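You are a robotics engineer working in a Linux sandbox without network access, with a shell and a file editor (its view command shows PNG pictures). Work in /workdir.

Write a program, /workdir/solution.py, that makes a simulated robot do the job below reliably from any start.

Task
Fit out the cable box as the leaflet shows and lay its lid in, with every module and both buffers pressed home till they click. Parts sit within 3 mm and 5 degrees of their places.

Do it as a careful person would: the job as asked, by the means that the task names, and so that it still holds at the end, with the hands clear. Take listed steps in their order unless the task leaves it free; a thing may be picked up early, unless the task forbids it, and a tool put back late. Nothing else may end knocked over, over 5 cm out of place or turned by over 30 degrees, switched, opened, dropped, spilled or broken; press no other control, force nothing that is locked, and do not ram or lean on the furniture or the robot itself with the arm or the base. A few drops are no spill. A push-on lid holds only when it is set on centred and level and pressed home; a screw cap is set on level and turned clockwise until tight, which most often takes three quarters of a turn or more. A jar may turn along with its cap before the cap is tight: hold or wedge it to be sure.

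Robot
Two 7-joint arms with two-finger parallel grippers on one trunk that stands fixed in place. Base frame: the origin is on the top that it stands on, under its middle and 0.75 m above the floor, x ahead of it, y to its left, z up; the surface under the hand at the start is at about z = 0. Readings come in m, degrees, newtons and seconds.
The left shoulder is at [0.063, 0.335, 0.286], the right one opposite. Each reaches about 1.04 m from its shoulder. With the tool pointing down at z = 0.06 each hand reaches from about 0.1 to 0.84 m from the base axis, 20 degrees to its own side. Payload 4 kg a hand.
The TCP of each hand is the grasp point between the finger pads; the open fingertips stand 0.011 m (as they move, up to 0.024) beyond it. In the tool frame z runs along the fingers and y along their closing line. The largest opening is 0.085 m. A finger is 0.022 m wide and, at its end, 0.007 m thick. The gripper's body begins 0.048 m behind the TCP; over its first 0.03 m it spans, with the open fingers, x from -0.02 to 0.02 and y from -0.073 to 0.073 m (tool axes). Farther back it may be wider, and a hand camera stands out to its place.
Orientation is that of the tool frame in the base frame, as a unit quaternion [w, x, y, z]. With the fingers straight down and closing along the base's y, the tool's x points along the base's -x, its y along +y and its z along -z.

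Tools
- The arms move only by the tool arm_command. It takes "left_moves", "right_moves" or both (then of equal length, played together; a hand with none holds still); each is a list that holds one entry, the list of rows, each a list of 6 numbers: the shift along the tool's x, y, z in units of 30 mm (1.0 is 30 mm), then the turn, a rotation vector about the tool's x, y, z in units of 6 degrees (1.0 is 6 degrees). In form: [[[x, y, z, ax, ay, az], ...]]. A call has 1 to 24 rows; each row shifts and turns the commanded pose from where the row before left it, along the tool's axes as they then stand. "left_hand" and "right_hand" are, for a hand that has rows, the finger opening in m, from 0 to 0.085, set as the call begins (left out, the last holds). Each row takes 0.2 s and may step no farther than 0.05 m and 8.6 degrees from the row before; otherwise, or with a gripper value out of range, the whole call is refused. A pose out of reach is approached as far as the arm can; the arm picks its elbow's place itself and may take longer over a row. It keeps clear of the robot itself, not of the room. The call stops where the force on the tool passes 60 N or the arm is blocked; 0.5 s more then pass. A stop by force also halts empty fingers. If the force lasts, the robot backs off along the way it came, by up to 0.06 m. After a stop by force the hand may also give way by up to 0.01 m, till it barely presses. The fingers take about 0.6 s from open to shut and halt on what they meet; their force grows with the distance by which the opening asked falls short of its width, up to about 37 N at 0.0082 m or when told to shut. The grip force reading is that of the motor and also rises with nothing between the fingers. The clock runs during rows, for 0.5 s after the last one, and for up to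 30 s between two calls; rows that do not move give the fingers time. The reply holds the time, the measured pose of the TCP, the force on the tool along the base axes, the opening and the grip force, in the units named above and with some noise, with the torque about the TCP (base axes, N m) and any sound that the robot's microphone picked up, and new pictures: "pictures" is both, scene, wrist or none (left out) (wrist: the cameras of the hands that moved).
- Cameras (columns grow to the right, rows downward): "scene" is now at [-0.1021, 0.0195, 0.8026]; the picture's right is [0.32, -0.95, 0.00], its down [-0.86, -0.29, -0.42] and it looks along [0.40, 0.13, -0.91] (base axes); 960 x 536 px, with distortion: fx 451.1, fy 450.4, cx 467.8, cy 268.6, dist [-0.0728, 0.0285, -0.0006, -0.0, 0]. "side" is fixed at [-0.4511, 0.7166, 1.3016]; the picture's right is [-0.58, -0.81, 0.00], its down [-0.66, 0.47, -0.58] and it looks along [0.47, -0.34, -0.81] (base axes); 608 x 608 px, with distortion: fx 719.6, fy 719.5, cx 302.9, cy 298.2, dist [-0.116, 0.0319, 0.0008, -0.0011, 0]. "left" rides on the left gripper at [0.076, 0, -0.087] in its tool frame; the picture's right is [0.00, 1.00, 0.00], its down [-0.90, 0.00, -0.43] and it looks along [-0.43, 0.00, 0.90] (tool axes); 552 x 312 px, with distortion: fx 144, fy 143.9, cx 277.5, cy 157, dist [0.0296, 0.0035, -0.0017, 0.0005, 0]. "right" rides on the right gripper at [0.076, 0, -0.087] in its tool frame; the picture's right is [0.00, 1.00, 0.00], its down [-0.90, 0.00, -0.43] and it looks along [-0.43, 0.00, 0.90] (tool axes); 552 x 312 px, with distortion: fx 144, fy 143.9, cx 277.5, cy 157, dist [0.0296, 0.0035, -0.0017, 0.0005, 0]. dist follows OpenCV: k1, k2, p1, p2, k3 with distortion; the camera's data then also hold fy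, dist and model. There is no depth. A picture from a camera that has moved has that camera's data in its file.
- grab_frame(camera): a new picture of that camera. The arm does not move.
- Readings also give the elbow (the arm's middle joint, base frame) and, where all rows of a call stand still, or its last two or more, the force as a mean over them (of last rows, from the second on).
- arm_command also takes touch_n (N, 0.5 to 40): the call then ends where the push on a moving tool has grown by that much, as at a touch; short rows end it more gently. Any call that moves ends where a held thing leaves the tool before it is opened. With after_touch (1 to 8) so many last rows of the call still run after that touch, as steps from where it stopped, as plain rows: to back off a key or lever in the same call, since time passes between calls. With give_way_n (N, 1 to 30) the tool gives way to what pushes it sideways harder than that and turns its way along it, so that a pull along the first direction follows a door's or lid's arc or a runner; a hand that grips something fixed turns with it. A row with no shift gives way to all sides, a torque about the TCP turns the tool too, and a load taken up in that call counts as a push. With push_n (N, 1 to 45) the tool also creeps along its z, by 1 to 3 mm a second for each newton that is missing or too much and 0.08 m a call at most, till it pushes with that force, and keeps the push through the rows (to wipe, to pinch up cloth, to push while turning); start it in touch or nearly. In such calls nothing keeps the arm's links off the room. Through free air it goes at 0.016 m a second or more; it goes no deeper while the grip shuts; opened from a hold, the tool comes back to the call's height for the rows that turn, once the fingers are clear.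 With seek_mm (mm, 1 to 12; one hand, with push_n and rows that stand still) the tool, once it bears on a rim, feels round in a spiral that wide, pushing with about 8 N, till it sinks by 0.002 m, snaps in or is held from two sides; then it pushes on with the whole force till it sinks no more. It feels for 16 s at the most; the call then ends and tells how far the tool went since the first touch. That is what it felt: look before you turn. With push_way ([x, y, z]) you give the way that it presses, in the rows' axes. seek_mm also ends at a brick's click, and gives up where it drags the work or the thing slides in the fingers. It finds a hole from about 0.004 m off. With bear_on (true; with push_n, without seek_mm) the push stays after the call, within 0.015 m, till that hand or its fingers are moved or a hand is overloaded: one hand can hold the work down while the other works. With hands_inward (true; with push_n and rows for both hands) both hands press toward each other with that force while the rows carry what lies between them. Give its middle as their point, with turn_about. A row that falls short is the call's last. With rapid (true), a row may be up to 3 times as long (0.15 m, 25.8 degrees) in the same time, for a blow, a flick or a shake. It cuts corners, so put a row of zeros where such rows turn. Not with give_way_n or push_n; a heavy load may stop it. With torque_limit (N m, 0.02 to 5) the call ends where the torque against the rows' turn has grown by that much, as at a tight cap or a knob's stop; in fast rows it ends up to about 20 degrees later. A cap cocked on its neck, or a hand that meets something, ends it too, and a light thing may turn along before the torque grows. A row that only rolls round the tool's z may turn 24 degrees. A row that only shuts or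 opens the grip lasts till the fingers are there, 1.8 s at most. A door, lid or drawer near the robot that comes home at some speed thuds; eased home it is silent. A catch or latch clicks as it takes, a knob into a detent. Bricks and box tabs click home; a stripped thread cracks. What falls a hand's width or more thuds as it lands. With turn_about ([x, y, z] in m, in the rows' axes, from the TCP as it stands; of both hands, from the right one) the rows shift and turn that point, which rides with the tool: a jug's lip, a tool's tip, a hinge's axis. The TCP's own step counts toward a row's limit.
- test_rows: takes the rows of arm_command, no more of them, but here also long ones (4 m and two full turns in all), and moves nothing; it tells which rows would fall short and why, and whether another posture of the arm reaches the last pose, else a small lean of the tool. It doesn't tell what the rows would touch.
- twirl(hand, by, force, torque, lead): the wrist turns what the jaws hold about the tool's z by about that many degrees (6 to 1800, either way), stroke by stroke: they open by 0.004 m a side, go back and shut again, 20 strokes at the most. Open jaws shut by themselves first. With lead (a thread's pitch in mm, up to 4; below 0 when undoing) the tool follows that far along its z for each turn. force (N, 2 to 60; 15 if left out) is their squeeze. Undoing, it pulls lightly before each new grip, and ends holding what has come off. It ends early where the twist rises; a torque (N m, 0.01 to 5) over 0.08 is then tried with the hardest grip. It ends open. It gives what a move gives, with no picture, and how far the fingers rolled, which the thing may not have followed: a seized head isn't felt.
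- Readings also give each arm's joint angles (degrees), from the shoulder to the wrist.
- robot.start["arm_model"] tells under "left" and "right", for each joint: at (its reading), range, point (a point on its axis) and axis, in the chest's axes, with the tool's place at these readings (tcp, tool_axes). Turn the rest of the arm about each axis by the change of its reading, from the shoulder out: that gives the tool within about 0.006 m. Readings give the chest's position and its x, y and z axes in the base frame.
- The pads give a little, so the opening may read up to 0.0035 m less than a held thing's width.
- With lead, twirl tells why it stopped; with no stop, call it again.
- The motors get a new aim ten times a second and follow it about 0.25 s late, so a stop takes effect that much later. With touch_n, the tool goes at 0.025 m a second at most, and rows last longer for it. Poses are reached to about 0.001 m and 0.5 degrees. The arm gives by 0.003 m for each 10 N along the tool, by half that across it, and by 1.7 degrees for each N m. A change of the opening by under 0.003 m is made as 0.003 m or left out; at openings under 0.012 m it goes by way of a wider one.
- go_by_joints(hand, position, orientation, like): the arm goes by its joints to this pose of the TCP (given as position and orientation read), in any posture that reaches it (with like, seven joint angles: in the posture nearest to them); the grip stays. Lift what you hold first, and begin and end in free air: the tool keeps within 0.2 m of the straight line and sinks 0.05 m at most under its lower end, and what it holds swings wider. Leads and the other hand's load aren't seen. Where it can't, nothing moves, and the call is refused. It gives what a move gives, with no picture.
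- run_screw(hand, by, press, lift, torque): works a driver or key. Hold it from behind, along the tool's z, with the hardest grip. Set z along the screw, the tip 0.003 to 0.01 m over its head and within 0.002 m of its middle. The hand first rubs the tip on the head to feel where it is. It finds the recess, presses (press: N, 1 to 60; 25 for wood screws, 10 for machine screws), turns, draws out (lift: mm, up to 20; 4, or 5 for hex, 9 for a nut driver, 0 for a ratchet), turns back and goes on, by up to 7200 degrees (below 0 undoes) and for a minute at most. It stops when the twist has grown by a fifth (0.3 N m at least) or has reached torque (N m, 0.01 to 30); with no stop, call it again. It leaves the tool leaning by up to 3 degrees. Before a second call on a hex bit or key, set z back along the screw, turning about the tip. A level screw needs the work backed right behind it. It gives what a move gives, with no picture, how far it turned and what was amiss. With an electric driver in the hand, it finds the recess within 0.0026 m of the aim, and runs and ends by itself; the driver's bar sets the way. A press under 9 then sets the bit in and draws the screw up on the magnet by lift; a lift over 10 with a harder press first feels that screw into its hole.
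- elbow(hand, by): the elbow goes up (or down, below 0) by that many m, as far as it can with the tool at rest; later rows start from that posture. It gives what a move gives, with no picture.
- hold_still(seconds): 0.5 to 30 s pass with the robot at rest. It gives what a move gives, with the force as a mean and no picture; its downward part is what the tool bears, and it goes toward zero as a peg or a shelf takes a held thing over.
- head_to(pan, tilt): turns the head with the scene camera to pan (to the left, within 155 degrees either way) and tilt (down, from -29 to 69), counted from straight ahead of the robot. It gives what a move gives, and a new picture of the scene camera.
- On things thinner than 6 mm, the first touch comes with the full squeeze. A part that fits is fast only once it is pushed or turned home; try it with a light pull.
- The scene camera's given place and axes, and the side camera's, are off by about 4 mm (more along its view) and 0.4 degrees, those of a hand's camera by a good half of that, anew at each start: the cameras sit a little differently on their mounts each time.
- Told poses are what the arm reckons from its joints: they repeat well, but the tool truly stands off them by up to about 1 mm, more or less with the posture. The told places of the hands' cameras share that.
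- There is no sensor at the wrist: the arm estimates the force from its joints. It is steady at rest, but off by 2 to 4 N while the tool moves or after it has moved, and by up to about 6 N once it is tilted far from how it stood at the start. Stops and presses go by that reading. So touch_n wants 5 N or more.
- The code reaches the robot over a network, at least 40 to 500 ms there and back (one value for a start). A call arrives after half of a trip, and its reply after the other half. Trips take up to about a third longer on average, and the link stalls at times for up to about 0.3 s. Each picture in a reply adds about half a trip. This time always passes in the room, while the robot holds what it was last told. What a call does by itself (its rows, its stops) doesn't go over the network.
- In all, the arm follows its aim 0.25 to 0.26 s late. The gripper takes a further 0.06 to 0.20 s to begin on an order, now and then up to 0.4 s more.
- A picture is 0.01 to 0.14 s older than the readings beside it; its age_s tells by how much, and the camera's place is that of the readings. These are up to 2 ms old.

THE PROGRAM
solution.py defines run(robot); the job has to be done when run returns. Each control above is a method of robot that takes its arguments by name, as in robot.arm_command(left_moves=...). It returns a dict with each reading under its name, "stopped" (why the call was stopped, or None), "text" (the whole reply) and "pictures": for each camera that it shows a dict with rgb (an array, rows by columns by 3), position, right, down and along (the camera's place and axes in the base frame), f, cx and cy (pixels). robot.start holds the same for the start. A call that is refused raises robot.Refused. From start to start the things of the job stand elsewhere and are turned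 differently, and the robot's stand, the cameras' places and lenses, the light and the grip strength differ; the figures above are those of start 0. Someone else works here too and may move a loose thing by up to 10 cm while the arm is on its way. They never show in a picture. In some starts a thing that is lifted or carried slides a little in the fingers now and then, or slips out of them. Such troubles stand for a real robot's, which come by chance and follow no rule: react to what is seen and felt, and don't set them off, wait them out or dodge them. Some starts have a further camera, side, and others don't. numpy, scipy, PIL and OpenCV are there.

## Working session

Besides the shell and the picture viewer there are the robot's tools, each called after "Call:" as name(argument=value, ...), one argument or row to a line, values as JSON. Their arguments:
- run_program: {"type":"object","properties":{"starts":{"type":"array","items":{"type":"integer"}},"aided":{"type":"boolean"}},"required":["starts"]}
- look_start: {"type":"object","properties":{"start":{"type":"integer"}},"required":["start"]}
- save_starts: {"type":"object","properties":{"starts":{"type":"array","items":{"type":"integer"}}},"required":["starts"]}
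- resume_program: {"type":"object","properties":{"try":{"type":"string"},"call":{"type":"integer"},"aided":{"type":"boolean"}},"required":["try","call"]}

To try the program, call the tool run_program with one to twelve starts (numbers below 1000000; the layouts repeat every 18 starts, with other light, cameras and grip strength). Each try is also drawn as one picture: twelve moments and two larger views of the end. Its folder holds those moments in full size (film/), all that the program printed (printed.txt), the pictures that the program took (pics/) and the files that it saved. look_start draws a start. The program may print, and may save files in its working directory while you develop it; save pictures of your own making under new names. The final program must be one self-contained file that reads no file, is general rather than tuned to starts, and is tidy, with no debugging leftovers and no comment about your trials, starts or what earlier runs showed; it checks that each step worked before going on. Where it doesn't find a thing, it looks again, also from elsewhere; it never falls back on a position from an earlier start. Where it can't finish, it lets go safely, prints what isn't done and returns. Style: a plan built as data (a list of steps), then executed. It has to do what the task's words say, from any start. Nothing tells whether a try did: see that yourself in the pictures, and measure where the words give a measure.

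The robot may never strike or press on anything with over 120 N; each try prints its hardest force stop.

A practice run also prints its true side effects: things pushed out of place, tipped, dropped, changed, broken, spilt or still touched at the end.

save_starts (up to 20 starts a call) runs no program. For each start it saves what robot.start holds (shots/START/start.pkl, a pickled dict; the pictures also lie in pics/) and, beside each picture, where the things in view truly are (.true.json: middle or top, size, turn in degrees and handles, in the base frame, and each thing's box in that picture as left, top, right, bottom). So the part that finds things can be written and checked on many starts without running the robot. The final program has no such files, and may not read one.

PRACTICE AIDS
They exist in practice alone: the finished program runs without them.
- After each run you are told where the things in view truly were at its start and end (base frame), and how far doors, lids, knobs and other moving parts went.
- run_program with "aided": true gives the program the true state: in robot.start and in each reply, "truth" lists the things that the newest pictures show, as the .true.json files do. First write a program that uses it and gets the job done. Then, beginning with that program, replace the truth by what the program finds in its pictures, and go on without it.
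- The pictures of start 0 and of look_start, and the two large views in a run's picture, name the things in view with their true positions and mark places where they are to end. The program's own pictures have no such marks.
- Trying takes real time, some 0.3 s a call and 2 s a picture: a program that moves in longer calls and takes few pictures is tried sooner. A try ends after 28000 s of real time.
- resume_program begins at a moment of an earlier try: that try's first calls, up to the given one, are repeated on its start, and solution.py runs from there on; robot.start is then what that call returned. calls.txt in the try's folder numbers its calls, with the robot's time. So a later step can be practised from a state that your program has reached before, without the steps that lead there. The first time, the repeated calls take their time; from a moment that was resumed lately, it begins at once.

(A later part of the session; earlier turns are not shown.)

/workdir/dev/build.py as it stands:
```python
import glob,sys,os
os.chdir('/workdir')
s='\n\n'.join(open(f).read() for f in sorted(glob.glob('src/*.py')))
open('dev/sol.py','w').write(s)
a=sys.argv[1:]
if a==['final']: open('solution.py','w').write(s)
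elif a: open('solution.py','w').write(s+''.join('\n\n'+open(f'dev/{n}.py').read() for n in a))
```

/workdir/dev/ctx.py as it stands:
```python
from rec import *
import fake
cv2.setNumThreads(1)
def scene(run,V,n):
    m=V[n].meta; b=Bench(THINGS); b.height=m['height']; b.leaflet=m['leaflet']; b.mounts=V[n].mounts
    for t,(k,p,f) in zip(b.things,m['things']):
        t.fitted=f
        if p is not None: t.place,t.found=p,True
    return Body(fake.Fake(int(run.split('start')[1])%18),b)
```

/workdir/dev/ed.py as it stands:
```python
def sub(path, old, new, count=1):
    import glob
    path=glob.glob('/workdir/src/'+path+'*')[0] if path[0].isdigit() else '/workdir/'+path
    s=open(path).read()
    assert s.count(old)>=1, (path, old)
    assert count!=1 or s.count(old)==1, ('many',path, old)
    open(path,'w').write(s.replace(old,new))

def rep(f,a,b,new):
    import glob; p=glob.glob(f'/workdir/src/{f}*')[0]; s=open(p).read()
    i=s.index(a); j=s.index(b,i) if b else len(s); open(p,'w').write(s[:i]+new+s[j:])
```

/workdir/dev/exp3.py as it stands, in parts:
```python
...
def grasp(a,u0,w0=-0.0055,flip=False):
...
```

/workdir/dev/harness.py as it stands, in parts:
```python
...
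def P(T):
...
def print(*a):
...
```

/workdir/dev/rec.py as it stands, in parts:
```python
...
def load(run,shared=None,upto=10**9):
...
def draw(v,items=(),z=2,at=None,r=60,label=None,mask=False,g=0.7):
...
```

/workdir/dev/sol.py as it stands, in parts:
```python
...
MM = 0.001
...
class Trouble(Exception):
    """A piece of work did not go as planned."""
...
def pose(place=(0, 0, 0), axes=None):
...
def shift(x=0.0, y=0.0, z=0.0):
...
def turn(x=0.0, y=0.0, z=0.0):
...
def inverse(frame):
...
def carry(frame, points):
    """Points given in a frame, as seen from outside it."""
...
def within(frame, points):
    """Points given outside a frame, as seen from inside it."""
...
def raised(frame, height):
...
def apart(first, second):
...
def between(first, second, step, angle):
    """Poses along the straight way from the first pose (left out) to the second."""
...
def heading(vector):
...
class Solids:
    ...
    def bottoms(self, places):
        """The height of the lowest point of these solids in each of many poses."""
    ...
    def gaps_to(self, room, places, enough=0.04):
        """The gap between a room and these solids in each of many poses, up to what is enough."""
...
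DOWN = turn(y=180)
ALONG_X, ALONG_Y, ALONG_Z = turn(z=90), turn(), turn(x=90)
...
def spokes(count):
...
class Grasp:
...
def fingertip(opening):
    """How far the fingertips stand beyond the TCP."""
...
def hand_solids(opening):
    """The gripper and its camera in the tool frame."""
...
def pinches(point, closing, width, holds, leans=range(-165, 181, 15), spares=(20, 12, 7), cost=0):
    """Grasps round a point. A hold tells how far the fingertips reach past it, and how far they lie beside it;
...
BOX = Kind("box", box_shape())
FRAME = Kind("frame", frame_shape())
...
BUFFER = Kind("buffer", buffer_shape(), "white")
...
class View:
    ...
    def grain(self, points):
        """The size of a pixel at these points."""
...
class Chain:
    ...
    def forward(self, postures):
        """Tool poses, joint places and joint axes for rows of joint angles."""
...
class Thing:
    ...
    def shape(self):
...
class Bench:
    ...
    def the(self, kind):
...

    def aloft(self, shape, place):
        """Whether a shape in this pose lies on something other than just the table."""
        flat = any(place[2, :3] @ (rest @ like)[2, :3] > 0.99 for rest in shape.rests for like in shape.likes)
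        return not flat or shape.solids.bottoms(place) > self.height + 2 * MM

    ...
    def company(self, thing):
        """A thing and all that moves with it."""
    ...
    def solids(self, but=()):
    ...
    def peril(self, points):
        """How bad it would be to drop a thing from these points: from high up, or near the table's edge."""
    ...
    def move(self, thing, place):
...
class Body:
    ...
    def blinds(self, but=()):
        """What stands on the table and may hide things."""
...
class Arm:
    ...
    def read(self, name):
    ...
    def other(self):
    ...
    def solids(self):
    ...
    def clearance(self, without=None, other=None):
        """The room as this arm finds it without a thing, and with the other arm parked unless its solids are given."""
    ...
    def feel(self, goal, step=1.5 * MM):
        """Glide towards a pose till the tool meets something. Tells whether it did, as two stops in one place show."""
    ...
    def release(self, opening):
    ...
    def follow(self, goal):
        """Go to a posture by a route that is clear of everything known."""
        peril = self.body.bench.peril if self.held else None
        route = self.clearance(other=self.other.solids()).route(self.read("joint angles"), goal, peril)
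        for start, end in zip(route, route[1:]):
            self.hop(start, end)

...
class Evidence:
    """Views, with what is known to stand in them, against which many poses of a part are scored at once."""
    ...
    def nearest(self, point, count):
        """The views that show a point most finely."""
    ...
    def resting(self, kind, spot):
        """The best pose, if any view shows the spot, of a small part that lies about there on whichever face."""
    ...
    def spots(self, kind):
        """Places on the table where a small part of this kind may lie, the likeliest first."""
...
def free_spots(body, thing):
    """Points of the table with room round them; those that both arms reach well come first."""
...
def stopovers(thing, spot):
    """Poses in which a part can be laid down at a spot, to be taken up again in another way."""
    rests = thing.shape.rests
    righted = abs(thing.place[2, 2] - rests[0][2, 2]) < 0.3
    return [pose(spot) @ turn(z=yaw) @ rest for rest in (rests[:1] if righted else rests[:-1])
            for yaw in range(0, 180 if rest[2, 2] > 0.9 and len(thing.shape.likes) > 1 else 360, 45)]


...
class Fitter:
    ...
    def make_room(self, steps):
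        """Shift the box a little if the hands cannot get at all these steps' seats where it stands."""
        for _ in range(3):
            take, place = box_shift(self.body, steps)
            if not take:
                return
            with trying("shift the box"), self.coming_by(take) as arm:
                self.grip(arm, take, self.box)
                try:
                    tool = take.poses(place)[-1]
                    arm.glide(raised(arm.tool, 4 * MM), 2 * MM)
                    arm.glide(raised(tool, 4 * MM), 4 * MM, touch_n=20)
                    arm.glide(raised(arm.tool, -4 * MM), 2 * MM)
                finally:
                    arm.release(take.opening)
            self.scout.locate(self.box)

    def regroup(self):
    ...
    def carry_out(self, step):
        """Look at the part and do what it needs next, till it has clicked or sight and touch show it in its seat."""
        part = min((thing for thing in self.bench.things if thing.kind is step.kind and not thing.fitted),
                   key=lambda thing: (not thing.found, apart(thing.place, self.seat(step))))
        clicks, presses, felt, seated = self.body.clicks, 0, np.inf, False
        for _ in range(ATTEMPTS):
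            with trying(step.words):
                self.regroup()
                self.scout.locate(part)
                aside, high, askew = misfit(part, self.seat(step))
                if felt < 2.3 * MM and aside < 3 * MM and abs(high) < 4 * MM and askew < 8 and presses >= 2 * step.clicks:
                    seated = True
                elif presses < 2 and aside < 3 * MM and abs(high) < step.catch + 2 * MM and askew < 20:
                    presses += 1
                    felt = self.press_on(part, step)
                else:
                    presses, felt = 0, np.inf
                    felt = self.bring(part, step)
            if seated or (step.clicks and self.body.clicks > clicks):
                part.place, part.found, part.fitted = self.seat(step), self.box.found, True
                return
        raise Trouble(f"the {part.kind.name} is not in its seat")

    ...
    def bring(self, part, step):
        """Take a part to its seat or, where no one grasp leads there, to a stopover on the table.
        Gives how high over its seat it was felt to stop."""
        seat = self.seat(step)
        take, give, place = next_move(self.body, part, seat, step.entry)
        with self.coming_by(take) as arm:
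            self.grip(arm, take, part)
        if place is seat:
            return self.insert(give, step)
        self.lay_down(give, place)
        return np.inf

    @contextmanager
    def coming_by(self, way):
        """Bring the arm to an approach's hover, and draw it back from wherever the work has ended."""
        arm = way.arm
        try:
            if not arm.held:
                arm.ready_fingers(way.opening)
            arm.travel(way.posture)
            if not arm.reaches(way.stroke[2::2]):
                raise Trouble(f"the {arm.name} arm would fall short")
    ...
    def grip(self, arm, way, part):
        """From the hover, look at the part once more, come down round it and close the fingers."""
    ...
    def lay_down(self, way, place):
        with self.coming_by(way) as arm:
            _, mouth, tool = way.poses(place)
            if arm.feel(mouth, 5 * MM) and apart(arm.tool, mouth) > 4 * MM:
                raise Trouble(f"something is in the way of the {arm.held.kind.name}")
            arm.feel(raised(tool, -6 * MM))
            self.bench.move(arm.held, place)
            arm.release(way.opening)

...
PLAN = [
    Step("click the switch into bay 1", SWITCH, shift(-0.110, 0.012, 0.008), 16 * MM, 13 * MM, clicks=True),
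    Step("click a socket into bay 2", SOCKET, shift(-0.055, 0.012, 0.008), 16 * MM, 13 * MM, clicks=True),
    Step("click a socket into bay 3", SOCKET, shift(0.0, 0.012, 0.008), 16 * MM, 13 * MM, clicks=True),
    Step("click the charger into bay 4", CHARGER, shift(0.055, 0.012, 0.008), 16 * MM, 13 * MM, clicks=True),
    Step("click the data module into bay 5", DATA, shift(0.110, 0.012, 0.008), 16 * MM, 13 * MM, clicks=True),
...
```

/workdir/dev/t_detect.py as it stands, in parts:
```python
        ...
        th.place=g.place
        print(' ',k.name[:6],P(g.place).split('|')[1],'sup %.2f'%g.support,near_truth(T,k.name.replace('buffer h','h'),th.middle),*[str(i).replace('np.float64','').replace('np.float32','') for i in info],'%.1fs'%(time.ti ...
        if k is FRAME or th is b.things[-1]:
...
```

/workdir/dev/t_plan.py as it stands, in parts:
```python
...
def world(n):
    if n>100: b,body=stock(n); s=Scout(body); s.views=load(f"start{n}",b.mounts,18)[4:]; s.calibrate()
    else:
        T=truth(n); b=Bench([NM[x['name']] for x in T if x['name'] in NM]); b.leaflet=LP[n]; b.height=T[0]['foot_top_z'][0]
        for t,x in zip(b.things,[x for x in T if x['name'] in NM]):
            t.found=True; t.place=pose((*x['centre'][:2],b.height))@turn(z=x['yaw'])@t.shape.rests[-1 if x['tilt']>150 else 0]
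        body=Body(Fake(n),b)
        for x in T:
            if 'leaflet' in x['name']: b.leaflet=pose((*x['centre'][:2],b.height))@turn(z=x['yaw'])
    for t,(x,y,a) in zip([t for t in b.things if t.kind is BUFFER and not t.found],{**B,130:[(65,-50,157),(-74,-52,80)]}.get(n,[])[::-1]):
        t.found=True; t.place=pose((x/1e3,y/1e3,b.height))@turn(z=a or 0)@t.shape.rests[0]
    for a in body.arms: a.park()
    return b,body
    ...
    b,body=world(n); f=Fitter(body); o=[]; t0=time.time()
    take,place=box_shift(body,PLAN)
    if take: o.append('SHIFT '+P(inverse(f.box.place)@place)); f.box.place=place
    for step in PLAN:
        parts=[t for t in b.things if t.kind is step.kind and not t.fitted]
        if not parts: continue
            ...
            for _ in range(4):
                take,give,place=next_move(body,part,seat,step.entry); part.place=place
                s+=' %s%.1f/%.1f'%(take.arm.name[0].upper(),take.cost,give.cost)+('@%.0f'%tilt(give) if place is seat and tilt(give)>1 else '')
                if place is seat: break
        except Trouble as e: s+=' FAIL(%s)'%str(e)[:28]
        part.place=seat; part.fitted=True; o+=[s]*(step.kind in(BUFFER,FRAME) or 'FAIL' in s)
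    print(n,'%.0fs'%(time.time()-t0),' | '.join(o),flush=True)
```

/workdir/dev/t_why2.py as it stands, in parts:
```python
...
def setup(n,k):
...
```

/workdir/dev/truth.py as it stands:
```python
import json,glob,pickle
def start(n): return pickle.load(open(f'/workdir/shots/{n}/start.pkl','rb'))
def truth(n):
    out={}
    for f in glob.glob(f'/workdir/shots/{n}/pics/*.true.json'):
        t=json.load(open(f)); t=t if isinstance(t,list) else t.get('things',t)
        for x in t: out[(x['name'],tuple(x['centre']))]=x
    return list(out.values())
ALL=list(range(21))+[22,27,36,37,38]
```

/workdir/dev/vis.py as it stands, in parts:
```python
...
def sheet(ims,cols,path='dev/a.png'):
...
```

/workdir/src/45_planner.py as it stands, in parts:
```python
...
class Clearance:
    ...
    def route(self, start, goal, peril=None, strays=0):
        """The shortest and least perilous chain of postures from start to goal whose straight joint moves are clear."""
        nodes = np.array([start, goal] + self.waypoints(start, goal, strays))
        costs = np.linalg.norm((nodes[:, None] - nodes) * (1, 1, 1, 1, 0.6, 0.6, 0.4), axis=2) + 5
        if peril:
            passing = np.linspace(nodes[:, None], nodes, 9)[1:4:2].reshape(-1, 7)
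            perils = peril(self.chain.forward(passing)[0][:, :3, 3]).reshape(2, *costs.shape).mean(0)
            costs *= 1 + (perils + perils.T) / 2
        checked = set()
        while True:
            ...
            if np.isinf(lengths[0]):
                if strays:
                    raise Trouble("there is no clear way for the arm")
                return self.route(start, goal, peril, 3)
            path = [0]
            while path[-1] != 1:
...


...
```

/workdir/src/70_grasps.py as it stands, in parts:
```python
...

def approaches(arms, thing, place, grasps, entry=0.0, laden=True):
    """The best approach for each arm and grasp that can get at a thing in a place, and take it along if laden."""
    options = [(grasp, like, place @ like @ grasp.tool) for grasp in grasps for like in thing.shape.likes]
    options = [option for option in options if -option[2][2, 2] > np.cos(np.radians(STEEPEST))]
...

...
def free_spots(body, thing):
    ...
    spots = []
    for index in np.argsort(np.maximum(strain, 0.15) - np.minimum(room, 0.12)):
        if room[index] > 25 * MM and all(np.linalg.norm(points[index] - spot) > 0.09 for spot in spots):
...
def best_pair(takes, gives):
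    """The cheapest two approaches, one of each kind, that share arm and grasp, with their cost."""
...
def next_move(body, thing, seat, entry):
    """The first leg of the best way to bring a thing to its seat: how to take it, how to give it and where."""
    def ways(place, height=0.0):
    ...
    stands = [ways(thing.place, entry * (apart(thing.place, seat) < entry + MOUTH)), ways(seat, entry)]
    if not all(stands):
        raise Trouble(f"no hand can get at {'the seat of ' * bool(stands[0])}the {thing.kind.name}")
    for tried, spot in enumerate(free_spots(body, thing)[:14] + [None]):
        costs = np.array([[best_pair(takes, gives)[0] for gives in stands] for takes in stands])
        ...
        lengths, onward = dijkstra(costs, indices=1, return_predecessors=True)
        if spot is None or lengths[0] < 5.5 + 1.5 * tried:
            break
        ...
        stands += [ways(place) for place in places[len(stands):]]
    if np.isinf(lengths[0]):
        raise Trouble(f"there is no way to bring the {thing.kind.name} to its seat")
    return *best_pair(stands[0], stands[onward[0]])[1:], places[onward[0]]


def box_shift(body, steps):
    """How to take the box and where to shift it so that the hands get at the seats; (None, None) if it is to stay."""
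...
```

```bash
cd /workdir/dev; python - <<'E'
from ed import sub, rep
sub('70','''def approaches(arms, thing, place, grasps, entry=0.0, laden=True):''','''def approaches(arms, thing, place, grasps, entry=0.0, laden=True, likes=None):''')
sub('70','for grasp in grasps for like in thing.shape.likes]','for grasp in grasps for like in likes or thing.shape.likes]')
sub('70','''    """The first leg of the best way to bring a thing to its seat: how to take it, how to give it and where."""''',
'''    """The first leg of the best way, if any, to bring a thing to its seat: how to take it, how to give it and where."""''')
sub('70','''    if not all(stands):
        raise Trouble(f"no hand can get at {'the seat of ' * bool(stands[0])}the {thing.kind.name}")
''','''    if not stands[1]:
        raise Trouble(f"no hand can get at the seat of the {thing.kind.name}")
''')
sub('70','if spot is None or lengths[0] <','if spot is None or not stands[0] or lengths[0] <')
sub('70','''    if np.isinf(lengths[0]):
        raise Trouble(f"there is no way to bring the {thing.kind.name} to its seat")
''','''    if np.isinf(lengths[0]):
        return None, None, None
''')
s=open('../src/70_grasps.py').read()
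s=s[:s.index('def box_shift')]+'''def shoves(thing, way):
    """Poses of the shut fingers, in a thing's frame, from which they can shove it along a level way."""
    points = carry(thing.place, thing.shape.corners)
    behind = pose(thing.middle + way * (((points - thing.middle) @ way).min() - 17 * MM)) @ turn(z=heading(way))
    tools = [behind @ turn(x=aside) @ turn(y=ahead) @ DOWN @ turn(z=roll) @ shift(z=3 * MM - fingertip(0))
             for aside, ahead in itertools.product(range(-30, 31, 15), repeat=2) for roll in range(0, 360, 90)]
    return [Grasp(inverse(thing.place) @ raised(tool, points[:, 2].min() + 2 * MM - hand_solids(0).bottoms(tool)), 0, 0, (0,))
            for tool in tools]


def way_out(body, thing):
    """How to come at a thing that no hand can take, and where to shove it so that one can."""
    room = body.blinds([thing])
    tight = min(thing.shape.solids.gaps_to(room, thing.place), 4 * MM) - MM
    for way in sorted(spokes(24), key=lambda way: -abs(way @ thing.place[:3, 2])):
        places, grasps = np.array([pose(way * far * MM) @ thing.place for far in (10, 20, 30, 45)]), shoves(thing, way)
        if (thing.shape.solids.gaps_to(room, places).min() > tight and body.bench.peril(places[-1, :3, 3]) < 5
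                and approaches(body.arms, thing, places[-1], thing.shape.grasps)):
            cost, take, _ = best_pair(*(approaches(body.arms, thing, place, grasps, laden=False, likes=[pose()])
                                        for place in (thing.place, places[-1])))
            if np.isfinite(cost):
                return take, places[-1]
    raise Trouble(f"no hand can get at the {thing.kind.name}")


def awkward(body, steps, place, among):
    """Those among the steps whose seats no hand gets at well with the box in a place."""
    bench, found = body.bench, []
    with bench.supposing():
        bench.move(bench.the(BOX), place)
        for step in steps:
            part, seat = bench.loose(step.kind, place @ step.seat), place @ step.seat
            if step in among and all(way.cost > 3.2 for way in
                                     approaches(body.arms, part, seat, part.shape.grasps, step.entry).values()):
                found.append(step)
            part.place, part.found, part.fitted = seat, True, True
    return found


def box_shift(body, steps):
    """How to take the box and where to shift it so that the hands get at the seats; (None, None) if it is to stay."""
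    bench, box = body.bench, body.bench.the(BOX)
    start, room = box.place, body.blinds(bench.company(box))

    def ways(place):
        return approaches(body.arms, box, place, box.shape.grasps, 30 * MM, laden=False)

    worst = awkward(body, steps, start, steps)
    places = np.array([start @ pose(spoke * length) @ turn(z=yaw)
                       for yaw in (0, 12, -12, 24, -24) for length in (0.025, 0.04) for spoke in spokes(12)])
    ways_there = np.array([between(start, place, apart(start, place) / 3.5, 90) for place in places])
    clear = ((box.shape.solids.gaps_to(room, ways_there) > np.array([1, 2, 4, 12]) * MM).all(1)
             & [bench.peril(carry(place, box.shape.corners)).max() < 8 for place in places])
    for place in places[clear] if worst else ():
        if not awkward(body, steps, place, worst) and not awkward(body, steps, place, steps):
            cost, take, _ = best_pair(ways(start), ways(place))
            if np.isfinite(cost):
                return take, place
    return None, None
'''
open('../src/70_grasps.py','w').write(s)
sub('52','''    def aloft(self''','''    def loose(self, kind, place):
        """The part of a kind, not yet fitted, that lies nearest to a place."""
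        return min((thing for thing in self.things if thing.kind is kind and not thing.fitted),
                   key=lambda thing: (not thing.found, apart(thing.place, place)))

    @contextmanager
    def supposing(self):
        """Let things be moved in thought alone."""
        states = [(thing.place, thing.found, thing.fitted) for thing in self.things]
        yield
        for thing, state in zip(self.things, states):
            thing.place, thing.found, thing.fitted = state

    def aloft(self''')
sub('75','''        part = min((thing for thing in self.bench.things if thing.kind is step.kind and not thing.fitted),
                   key=lambda thing: (not thing.found, apart(thing.place, self.seat(step))))
''','''        part = self.bench.loose(step.kind, self.seat(step))
''')
sub('75','''        with self.coming_by(take) as arm:
            self.grip(arm, take, part)
''','''        if not take:
            self.shove(part)
            return np.inf
        with self.coming_by(take) as arm:
            self.grip(arm, take, part)
''')
sub('75','''    @contextmanager
    def coming_by''','''    def shove(self, part):
        """Shove a part with the fingertips out of a corner where no hand can take it."""
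        way, place = way_out(self.body, part)
        with self.coming_by(way) as arm:
            if arm.feel(way.stroke[2], 5 * MM) or arm.feel(way.stroke[-1]):
                raise Trouble(f"the fingers met something beside the {part.kind.name}")
            arm.feel(pose(1.15 * (place - part.place)[:3, 3]) @ arm.tool, 2.2 * MM)
            arm.feel(raised(way.stroke[-1], 2 * MM), 5 * MM)
            part.place = place

    @contextmanager
    def coming_by''')
sub('70','''    for index in np.argsort(np.maximum(strain, 0.15) - np.minimum(room, 0.12)):''','''    far = np.linalg.norm(points - bench.the(BOX).middle, axis=1)
    for index in np.argsort(np.maximum(strain, 0.19) - np.minimum(room, 0.08) + 0.15 * far):''')
E
python build.py; python - <<'E'
s=open('t_plan.py').read()
s=s.replace("""    take,place=box_shift(body,PLAN)
    if take: o.append('SHIFT '+P(inverse(f.box.place)@place)); f.box.place=place
    for step in PLAN:
""","""    shifted=False
    for k,step in enumerate(PLAN):
        if k in (0,5,7) and not shifted:
            take,place=box_shift(body,PLAN[k:])
            if take: o.append('SHIFT%d '%k+P(inverse(f.box.place)@place)); b.move(f.box,place); shifted=True
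            elif k==7: o+=['AWK%d'%PLAN.index(s) for s in awkward(body,PLAN[k:],f.box.place,PLAN)]
""").replace("""take,give,place=next_move(body,part,seat,step.entry); part.place=place
""","""take,give,place=next_move(body,part,seat,step.entry)
                if not take: take,place=way_out(body,part); s+=' SHOVE%.1f %s'%(take.cost,((place-part.place)[:2,3]*1e3).round()); part.place=place; continue
                a=take.arm; a.held,a.hold=part,inverse(take.grasp.tool); body.reading={**body.reading,a.name+'_grip_width':take.grasp.width}
                try:
                    r=a.clearance().route(take.posture,give.posture,b.peril); pts=a.chain.forward(np.vstack([np.linspace(p,q,9) for p,q in zip(r,r[1:])]))[0][:,:3,3]; x,y,_=within(b.leaflet,pts).T; bo=np.min([x+.6,.6-x,y+.7])*1e3
                    if bo<50 or pts[:,2].max()>.24: s+=' [z%.0f b%.0f]'%(pts[:,2].max()*1e3,bo)
                finally: a.held=None
                part.place=place
""").replace("or 'FAIL' in s","or 'FAIL' in s or '[' in s").replace("in(BUFFER,FRAME)","is BUFFER")
open('t_plan.py','w').write(s)
E
(OMP_NUM_THREADS=1 python t_plan.py 9 0 2 3 4 5 6 7 > /tmp/p1 2>&1 &  OMP_NUM_THREADS=1 python t_plan.py 17 11 12 14 15 127 134 136 142 > /tmp/p2 2>&1; wait); cat /tmp/p1 /tmp/p2 | cut -c1-400
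```

```text
9 226s SHIFT0 (-25.0 0.0 0.0 | yaw 0.0 tilt 0.0) | bu R1.4/1.3 L2.2/1.6@30 | bu SHOVE0.8 [-22.  39.] SHOVE2.0 [ 43. -12.] SHOVE0.4 [32. 32.] SHOVE0.7 [32. 32.]
0 47s bu R2.1/2.2 L2.3/1.6@30 | bu [z349 b-170] R3.7/1.4@30
2 53s bu L1.7/1.3 R2.2/1.5@30 | bu L2.7/0.1 R2.7/1.5@30
3 31s SHIFT0 (25.0 0.0 0.0 | yaw 0.0 tilt 0.0) | bu [z179 b-49] R3.8/1.5@30 | bu R2.5/1.5@30
Traceback (most recent call last):
  File "/workdir/dev/t_plan.py", line 23, in <module>
    take,place=box_shift(body,PLAN[k:])
               ~~~~~~~~~^^^^^^^^^^^^^^^
  File "/workdir/dev/sol.py", line 1850, in box_shift
    worst = awkward(body, steps, start, steps)
  File "/workdir/dev/sol.py", line 1834, in awkward
    part, seat = bench.loose(step.kind, place @ step.seat), place @ step.seat
                 ~~~~~~~~~~~^^^^^^^^^^^^^^^^^^^^^^^^^^^^^^
  File "/workdir/dev/sol.py", line 946, in loose
    return min((thing for thing in self.things if thing.kind is kind and not thing.fitted),
ValueError: min() iterable argument is empty
17 68s bu SHOVE1.1 [-43.  12.] L4.1/2.4 R2.7/1.5@30 | bu L0.5/0.1 R2.7/1.5@30
11 55s bu L1.4/1.3 R2.6/1.5@30 | bu R1.3/1.4 R2.6/1.5@30
12 43s bu L1.9/2.2 L2.6/2.2@30 | bu R4.3/1.8@30
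14 35s bu L4.0/2.8@30 | bu L0.4/0.3 R2.2/1.6@30
15 64s gr [z192 b35] L3.1/2.5@60 | bu L0.2/0.1 R2.7/1.5@30 | bu L2.7/1.2 R2.7/1.5@30
127 37s bu R0.3/0.2 L2.2/1.5@30 | bu R0.1/0.2 R2.2/1.8@30
134 52s bu R1.6/1.4 L2.2/1.4@30 | bu L1.3/1.2 R2.2/1.4@30
136 65s gr [z243 b202] L0.7/1.0@30 | bu L2.2/2.2 L2.9/1.5@30 | bu L2.8/1.3 R2.1/1.5@30
142 26s bu R2.2/1.5@30 | bu L4.7/1.5@30
```

```bash
cd /workdir/dev; cat > t_x.py <<'E'
from t_why2 import *
b,body,part,seat,step=setup(9,9); G=BUFFER.shape.grasps
print(P(part.place),b.height)
def d(g): return (G.index(g),round(np.degrees(np.arctan2(np.hypot(*g.tool[:2,2]),-g.tool[2,2]))))
print('take',sorted({d(g) for a,g in approaches(body.arms,part,part.place,G)}))
sp=free_spots(body,part)[0]
print('free overturned',sorted({d(g) for a,g in approaches(body.arms,part,pose(sp)@BUFFER.shape.rests[1],G)}))
print('lying',sorted({d(g) for p in stopovers(part,sp) for a,g in approaches(body.arms,part,p,G) if g.width<.013}))
b,body,part,seat,step=setup(0,9); take,give,place=next_move(body,part,seat,step.entry); print(P(part.place),take.posture.round(),give.posture.round())
b,body=world(3); print([PLAN.index(s) for s in awkward(body,PLAN,b.the(BOX).place,PLAN)])
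E
OMP_NUM_THREADS=1 python t_x.py | sed 's/np.float64//g'| cut -c1-500; grep " move\|STEP" ../runs/022_start21/log.txt | sed -e 's/| yaw //g' -e 's/ tilt / /g' | grep -v STEP| cut -c1-150; grep -c "touch_n': 20" ../runs/02*/log.txt | grep -v ":0"
```

```text
(284.0 376.0 11.0 | yaw 44.0 tilt 180.0) -0.007
take [(14, 135), (17, 165), (27, 135), (30, 165)]
free overturned [(3, 180), (4, 180), (14, 135), (16, 150), (17, 165), (18, 180), (19, 180), (27, 135), (29, 150), (30, 165), (31, 180), (32, 180)]
lying [(0, 30), (1, 90), (2, 90), (5, 45), (6, 60), (7, 75), (8, 90), (9, 90), (10, 105), (11, 120), (13, 135), (15, 150), (20, 45), (21, 60), (22, 75), (23, 90), (24, 90), (25, 105), (26, 120), (28, 135)]
(111.0 149.8 6.4 | yaw -175.0 tilt 90.0) [ 138.   65.   25.   86.   32.   67. -138.] [ 58.  36.   0.  97. -14.  75. -21.]
[5]
 move switch right SEAT take 0.2 (409.8 -421.7 31.9 -182.9 0.0) op65 give 0.8 (151.8 -58.0 40.9 -46.7 0.7) op57 0.4s
 move socket left SEAT take 0.4 (338.4 -321.7 31.9 -163.9 0.0) op65 give 0.3 (188.9 -98.1 40.3 -227.0 0.7) op57 0.4s
 move socket right SEAT take 1.2 (220.3 -472.5 31.4 -157.7 15.0) op65 give 1.2 (223.9 -135.4 39.1 -47.0 14.3) op57 0.4s
 move charger left SEAT take 0.5 (137.5 -261.3 31.4 -133.8 15.0) op65 give 0.7 (267.0 -182.0 38.4 -227.1 15.7) op57 0.4s
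 move data module right SEAT take 1.3 (192.9 -357.2 30.0 -234.2 30.0) op65 give 1.9 (306.7 -223.3 36.2 -226.8 30.7) op65 0.4s
 move grommet right SEAT take 0.9 (1.7 -112.1 27.2 -6.2 30.0) op32 give 0.9 (115.7 -23.9 56.8 -137.2 29.8) op24 0.6s
 move grommet left SEAT take 0.5 (62.3 -221.7 28.9 -55.2 15.0) op32 give 0.6 (323.1 -265.0 54.6 43.2 15.2) op24 0.6s
 move frame left SEAT take 0.6 (272.4 144.7 18.4 -233.4 0.0) op38 give 0.1 (263.9 -101.2 61.2 -225.8 0.7) op38 0.3s
 move buffer right SEAT take 3.7 (-49.1 131.8 13.0 -186.5 60.0) op32 give 1.5 (120.1 -71.0 65.6 -165.4 30.2) op20 8.0s
 move buffer right SEAT take 2.5 (-77.9 192.9 13.0 -158.1 60.0) op32 give 1.5 (290.4 -249.0 62.6 -106.5 29.5) op20 4.5s
 move lid left SEAT take 0.6 (437.3 -167.5 23.0 -229.6 0.0) op27 give 0.7 (230.2 -139.2 83.6 -225.9 0.7) op27 0.4s
../runs/022_start21/log.txt:1
```

```bash
cd /workdir/dev; cat > t_x.py <<'E'
from sol import *
S=BUFFER.shape; H=hand_solids(.0125); H2=hand_solids(.0245); o=[]
ax=np.array([(0,0,z) for z in np.linspace(.0063,.018,24)])
for lean in (120,125,130,140,145,150):
  for past in np.arange(-2,8,.5):
    for beside in range(-10,11):
      for fl,g in enumerate(pinches((0,0,12),ALONG_Y,12.5,[(past,beside)],[lean])):
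        T=np.array([S.rests[1]@g.tool,S.rests[0]@turn(z=180)@g.tool])
        if min(H.bottoms(T).min(),H2.bottoms(T).min())<.0006: continue
        p=within(g.tool,ax); depth=np.minimum(.011-abs(p[:,0]),fingertip(.0125)-p[:,2])
        o.append((round((depth>.0015).mean()*11.7,1),round(depth.max()*1e3,1),lean,past,beside,fl,(H.bottoms(T)*1e3).round(1)))
for lean in (120,125,130,140,145,150): print([tuple(map(str,x)) for x in sorted([x for x in o if x[2]==lean],key=lambda x:x[:2])[::-1][:2]])
E
OMP_NUM_THREADS=1 python t_x.py | tr -d "'" | cut -c1-500
```

```text
[(0.0, 0.8, 120, -2.0, 4, 1, [0.9 0.6])]
[]
[]
[]
[]
[]
```

```bash
cd /workdir/dev; python - <<'E'
from ed import sub, rep
sub('70','''    return [pose(spot) @ turn(z=yaw) @ rest for rest in''','''    spot = spot + (0, 0, 9 * MM * (thing.kind is BUFFER and not righted))
    return [pose(spot) @ turn(z=yaw) @ rest for rest in''')
sub('70','''    """Poses in which a part can be laid down at a spot, to be taken up again in another way."""''','''    """Poses in which a part can be laid down at a spot, to be taken up again in another way.
    A buffer that is tipped over is let go a little higher, since the fingers then reach below it."""''')
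sub('75','''            self.bench.move(arm.held, place)
''','''            self.bench.move(arm.held, raised(place, self.bench.height - arm.held.shape.solids.bottoms(place)))
''')
sub('75','''                    arm.release(take.opening)
''','''                    arm.release(take.opening)
                    self.bench.move(self.box, pose((*self.box.place[:2, 3], place[2, 3]), place[:3, :3]))
''')
sub('45','''                if strays:
                    raise Trouble("there is no clear way for the arm")
                return self.route(start, goal, peril, 3)''','''                if strays > 2:
                    raise Trouble("there is no clear way for the arm")
                return self.route(start, goal, peril, strays + 2)''')
sub('55','''        peril = self.body.bench.peril if self.held else None
        route = self.clearance(other=self.other.solids()).route(self.read("joint angles"), goal, peril)
''','''        care = {"peril": self.body.bench.peril, "strays": 2} if self.held else {}
        route = self.clearance(other=self.other.solids()).route(self.read("joint angles"), goal, **care)
''')
s=open('t_plan.py').read()
s=s.replace("give.posture,b.peril)","give.posture,b.peril,2)").replace("""        b.leaflet""","""        b.leaflet""")
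s=s.replace("T=truth(n); b=","T=truth(n); T+=[dict(name='lid buffer',centre=[x,y,0],yaw=a,tilt=90) for x,y,a in {4:[(.065,-.05,157)]}.get(n,[])][:2-sum(x['name']=='lid buffer' for x in T)]; b=")
open('t_plan.py','w').write(s)
E
python build.py; python - <<'E'
from truth import *
import collections
for n in range(18):
    try: T=truth(n); print(n,len(T),end='; ')
    except Exception as e: print(n,'x',end='; ')
E
cat > t_x.py <<'E'
from t_why2 import *
b,body,part,seat,step=setup(3,5); print(sorted(round(w.cost,1) for w in approaches(body.arms,part,seat,part.shape.grasps,step.entry).values())[:5])
E
OMP_NUM_THREADS=1 python t_x.py | sed 's/np.float64//g'| cut -c1-500;
(OMP_NUM_THREADS=1 python t_plan.py 9 0  > /tmp/p1 2>&1 &  OMP_NUM_THREADS=1 python t_plan.py 3 15 > /tmp/p2 2>&1; wait); cat /tmp/p1 /tmp/p2 | cut -c1-400
```

```text
0 14; 1 0; 2 13; 3 14; 4 12; 5 14; 6 14; 7 14; 8 0; 9 14; 10 0; 11 13; 12 13; 13 0; 14 14; 15 13; 16 0; 17 14; []
9 96s SHIFT0 (-25.0 0.0 0.0 | yaw 0.0 tilt 0.0) | bu R1.4/1.3 L2.2/1.6@30 | bu L2.9/2.4 R0.2/0.1 R2.2/1.6@30
0 52s bu R2.1/2.2 L2.3/1.6@30 | bu [z237 b-165] R3.7/1.4@30
3 42s SHIFT0 (25.0 0.0 0.0 | yaw 0.0 tilt 0.0) | bu R3.8/1.5@30 | bu R2.5/1.5@30
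15 61s gr [z190 b46] L3.1/2.5@60 | bu L0.2/0.1 R2.7/1.5@30 | bu L2.7/1.2 R2.7/1.5@30
```

```bash
cd /workdir/dev; python - <<'E'
from ed import sub, rep
sub('70','''def box_shift(body, steps):
    """How to take the box and where to shift it so that the hands get at the seats; (None, None) if it is to stay."""''','''def box_shift(body, steps, origin):
    """How to take the box and where near its origin to shift it, if the hands then get at the seats better."""''')
sub('70','''np.array([start @ pose(spoke * length) @ turn(z=yaw)''','''np.array([origin @ pose(spoke * length) @ turn(z=yaw)''')
sub('75','''        for _ in range(3):
            take, place = box_shift(self.body, steps)''','''        origin = self.box.place
        for _ in range(3):
            take, place = box_shift(self.body, steps, origin)''')
E
python build.py; for r in 42 47; do sed -n '1,/STEP/p' ../runs/023_start$r/log.txt | grep -n "note buf\|view\|cal" | tail -22 | awk '/view/{printf " v%s", $3; next} {printf "\n%s", $0}' | cut -c1-120; done; grep -n "STEP click a buffer" -A150 ../runs/023_start42/log.txt | grep "note buf\|view\|DROP" | awk '/view/{printf " v%s", $3; next} {printf "\n%s", $0}' | cut -c1-160
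```

```text
 v21
104: note buffer (107.1 -39.2 -7.1 | yaw -48.6 tilt 90.0) sup 0.23 shown 0 score 0.20 REJECTED v22 v23
115: note buffer (90.7 141.2 -7.1 | yaw -147.4 tilt 90.0) sup 0.31 shown 0 score 0.31 REJECTED v24 v25
125: note buffer (415.4 -211.6 -7.1 | yaw -15.1 tilt 90.0) sup 0.26 shown 0 score 0.26 REJECTED v26 v27
134: note buffer (-16.6 -390.4 -7.1 | yaw -12.1 tilt 90.0) sup 0.24 shown 0 score 0.23 REJECTED v28 v29
146: note buffer (117.5 -43.1 4.5 | yaw -87.7 tilt 0.0) sup 0.18 shown 0 score 0.18 REJECTED v30 v31
157: note buffer (91.1 140.7 -7.1 | yaw -147.7 tilt 90.0) sup 0.30 shown 0 score 0.30 REJECTED v32 v33
167: note buffer (408.4 -238.4 -7.1 | yaw 59.8 tilt 90.0) sup 0.22 shown 0 score 0.21 REJECTED
178: cal h -9.0 {'right': [1.86, 1.49, -6.75, -0.02, 0.03, -0.01], 'left': [2.64, 1.17, -5.18, 0.07, 0.29, -0.22]}
179:STEP click the switch into bay 1 call 101
 v18 v19
82: note buffer holder (144.7 74.4 7.6 | yaw -230.4 tilt 90.0) sup 0.81 shown 164 score 0.66 ok v20 v21 v22 v23
114: note buffer (60.7 -180.3 -4.0 | yaw -127.0 tilt 90.0) sup 0.76 shown 0 score 0.76 ok v24 v25
124: note buffer (268.5 198.4 -4.0 | yaw -222.6 tilt 90.0) sup 0.23 shown 0 score 0.23 REJECTED v26 v27
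133: note buffer (44.9 -398.2 -4.0 | yaw -70.2 tilt 90.0) sup 0.34 shown 0 score 0.34 REJECTED v28 v29
143: note buffer (-3.1 390.8 -4.0 | yaw -244.5 tilt 90.0) sup 0.23 shown 0 score 0.23 REJECTED v30 v31
159: note buffer (105.2 79.8 -4.0 | yaw -34.0 tilt 90.0) sup 0.34 shown 0 score 0.34 REJECTED
196: cal h -8.7 {'right': [1.14, 2.32, -5.9, 0.0, -0.1, -0.29], 'left': [1.64, -0.76, 0.4, 0.13, 0.08, 0.23]}
197:STEP click the switch into bay 1 call 127
 v112 v113 v114 v115 v116 v117 v118 v119 v120 v121 v122
825- note buffer (-24.7 -102.4 -2.6 | yaw 36.3 tilt 90.0) sup 0.70 shown 0 score 0.70 ok v123 v124
832- note buffer (-24.3 -101.9 -2.6 | yaw 34.7 tilt 90.0) sup 0.59 shown 0 score 0.59 ok v125
839- note buffer (-22.0 -103.5 -2.6 | yaw 35.6 tilt 90.0) sup 0.65 shown 0 score 0.65 ok v126 v127
865- note buffer (-278.3 -30.6 -2.6 | yaw -267.9 tilt 90.0) sup 0.68 shown 0 score 0.68 ok v128
875- note buffer (-280.6 -30.2 -2.6 | yaw 88.3 tilt 90.0) sup 0.63 shown 0 score 0.63 ok
892- DROP buffer (170.8 -128.6 97.7 | yaw 17.4 tilt 0.1) v129 v130 v131 v132 v133 v134 v135 v136 v137
```

```bash
cd /workdir/dev; cat > t_x.py <<'E'
from ctx import *
ims=[]
for run,nv,ps in (('023_start42',18,[(-16,-97),(74,-223)]),('023_start47',18,[(40,79),(56,-187)])):
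    V=load(run,upto=24); body=scene(run,V,nv+2); b=body.bench
    for v in V: v.mounts=b.mounts
    for t in b.things:
        if t.kind is BUFFER: t.found=False
    ev=Evidence(b,V[4:nv],body.blinds()); S=ev.spots(BUFFER); print(run,len(S),b.height)
    sc=[ev.resting(BUFFER,s) for s in S[:24]]; print([round(g[0].score,2) if g else None for g in sc])
    for p in ps:
        p=np.array([*p,0])/1e3+(0,0,b.height+.006); d=np.linalg.norm((S-p)[:,:2],axis=1); vs=ev.nearest(p,5)
        print(p,'rank',d.argmin(),round(d.min()*1e3),[(v.number,round(v.grain(p)*1e3,1)) for v in vs],[(P(g.place),round(g.score,2)) for g in ev.resting(BUFFER,p)])
        ims+=[draw(v,[],8,p,14) for v in (vs*5)[:5]]
vis.sheet(ims,5,'a.png')
E
OMP_NUM_THREADS=1 python t_x.py | sed 's/np.float..//g'| tr -d '()' | cut -c1-400
```

```text
023_start42 29 -0.013487642091932494
[0.29, 0.27, 0.0, 0.21, 0.25, 0.21, 0.23, 0.34, 0.22, 0.3, 0.24, 0.0, 0.28, 0.33, 0.23, 0.0, 0.26, 0.36, 0.11, 0.0, 0.4, 0.0, 0.31, 0.0]
[-0.016      -0.097      -0.00748764] rank 9 83 [8, 2.0, 17, 2.3, 7, 2.8] ['-24.6 -103.7 -7.1 | yaw 37.8 tilt 90.0', 0.57]
[ 0.074      -0.223      -0.00748764] rank 9 165 [8, 2.0, 4, 2.1, 7, 2.2, 15, 3.0, 17, 3.0] ['81.7 -222.5 -7.1 | yaw -167.8 tilt 90.0', 0.65]
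023_start47 57 -0.010386145252686758
[0.12, 0.28, 0.74, 0.38, 0.24, 0.21, 0.25, 0.2, 0.19, 0.15, 0.16, 0.27, 0.24, 0.19, 0.24, 0.15, 0.23, 0.16, 0.1, 0.25, 0.26, 0.0, 0.11, 0.18]
[ 0.04        0.079      -0.00438615] rank 6 19 [4, 1.6, 9, 2.3, 5, 2.4, 14, 3.4, 7, 3.0] ['29.4 73.2 -4.0 | yaw 32.0 tilt 90.0', 0.36]
[ 0.056      -0.187      -0.00438615] rank 2 5 [8, 2.0, 7, 2.0, 5, 2.2, 17, 2.5] ['61.6 -179.9 -4.0 | yaw -130.9 tilt 90.0', 0.74]
```

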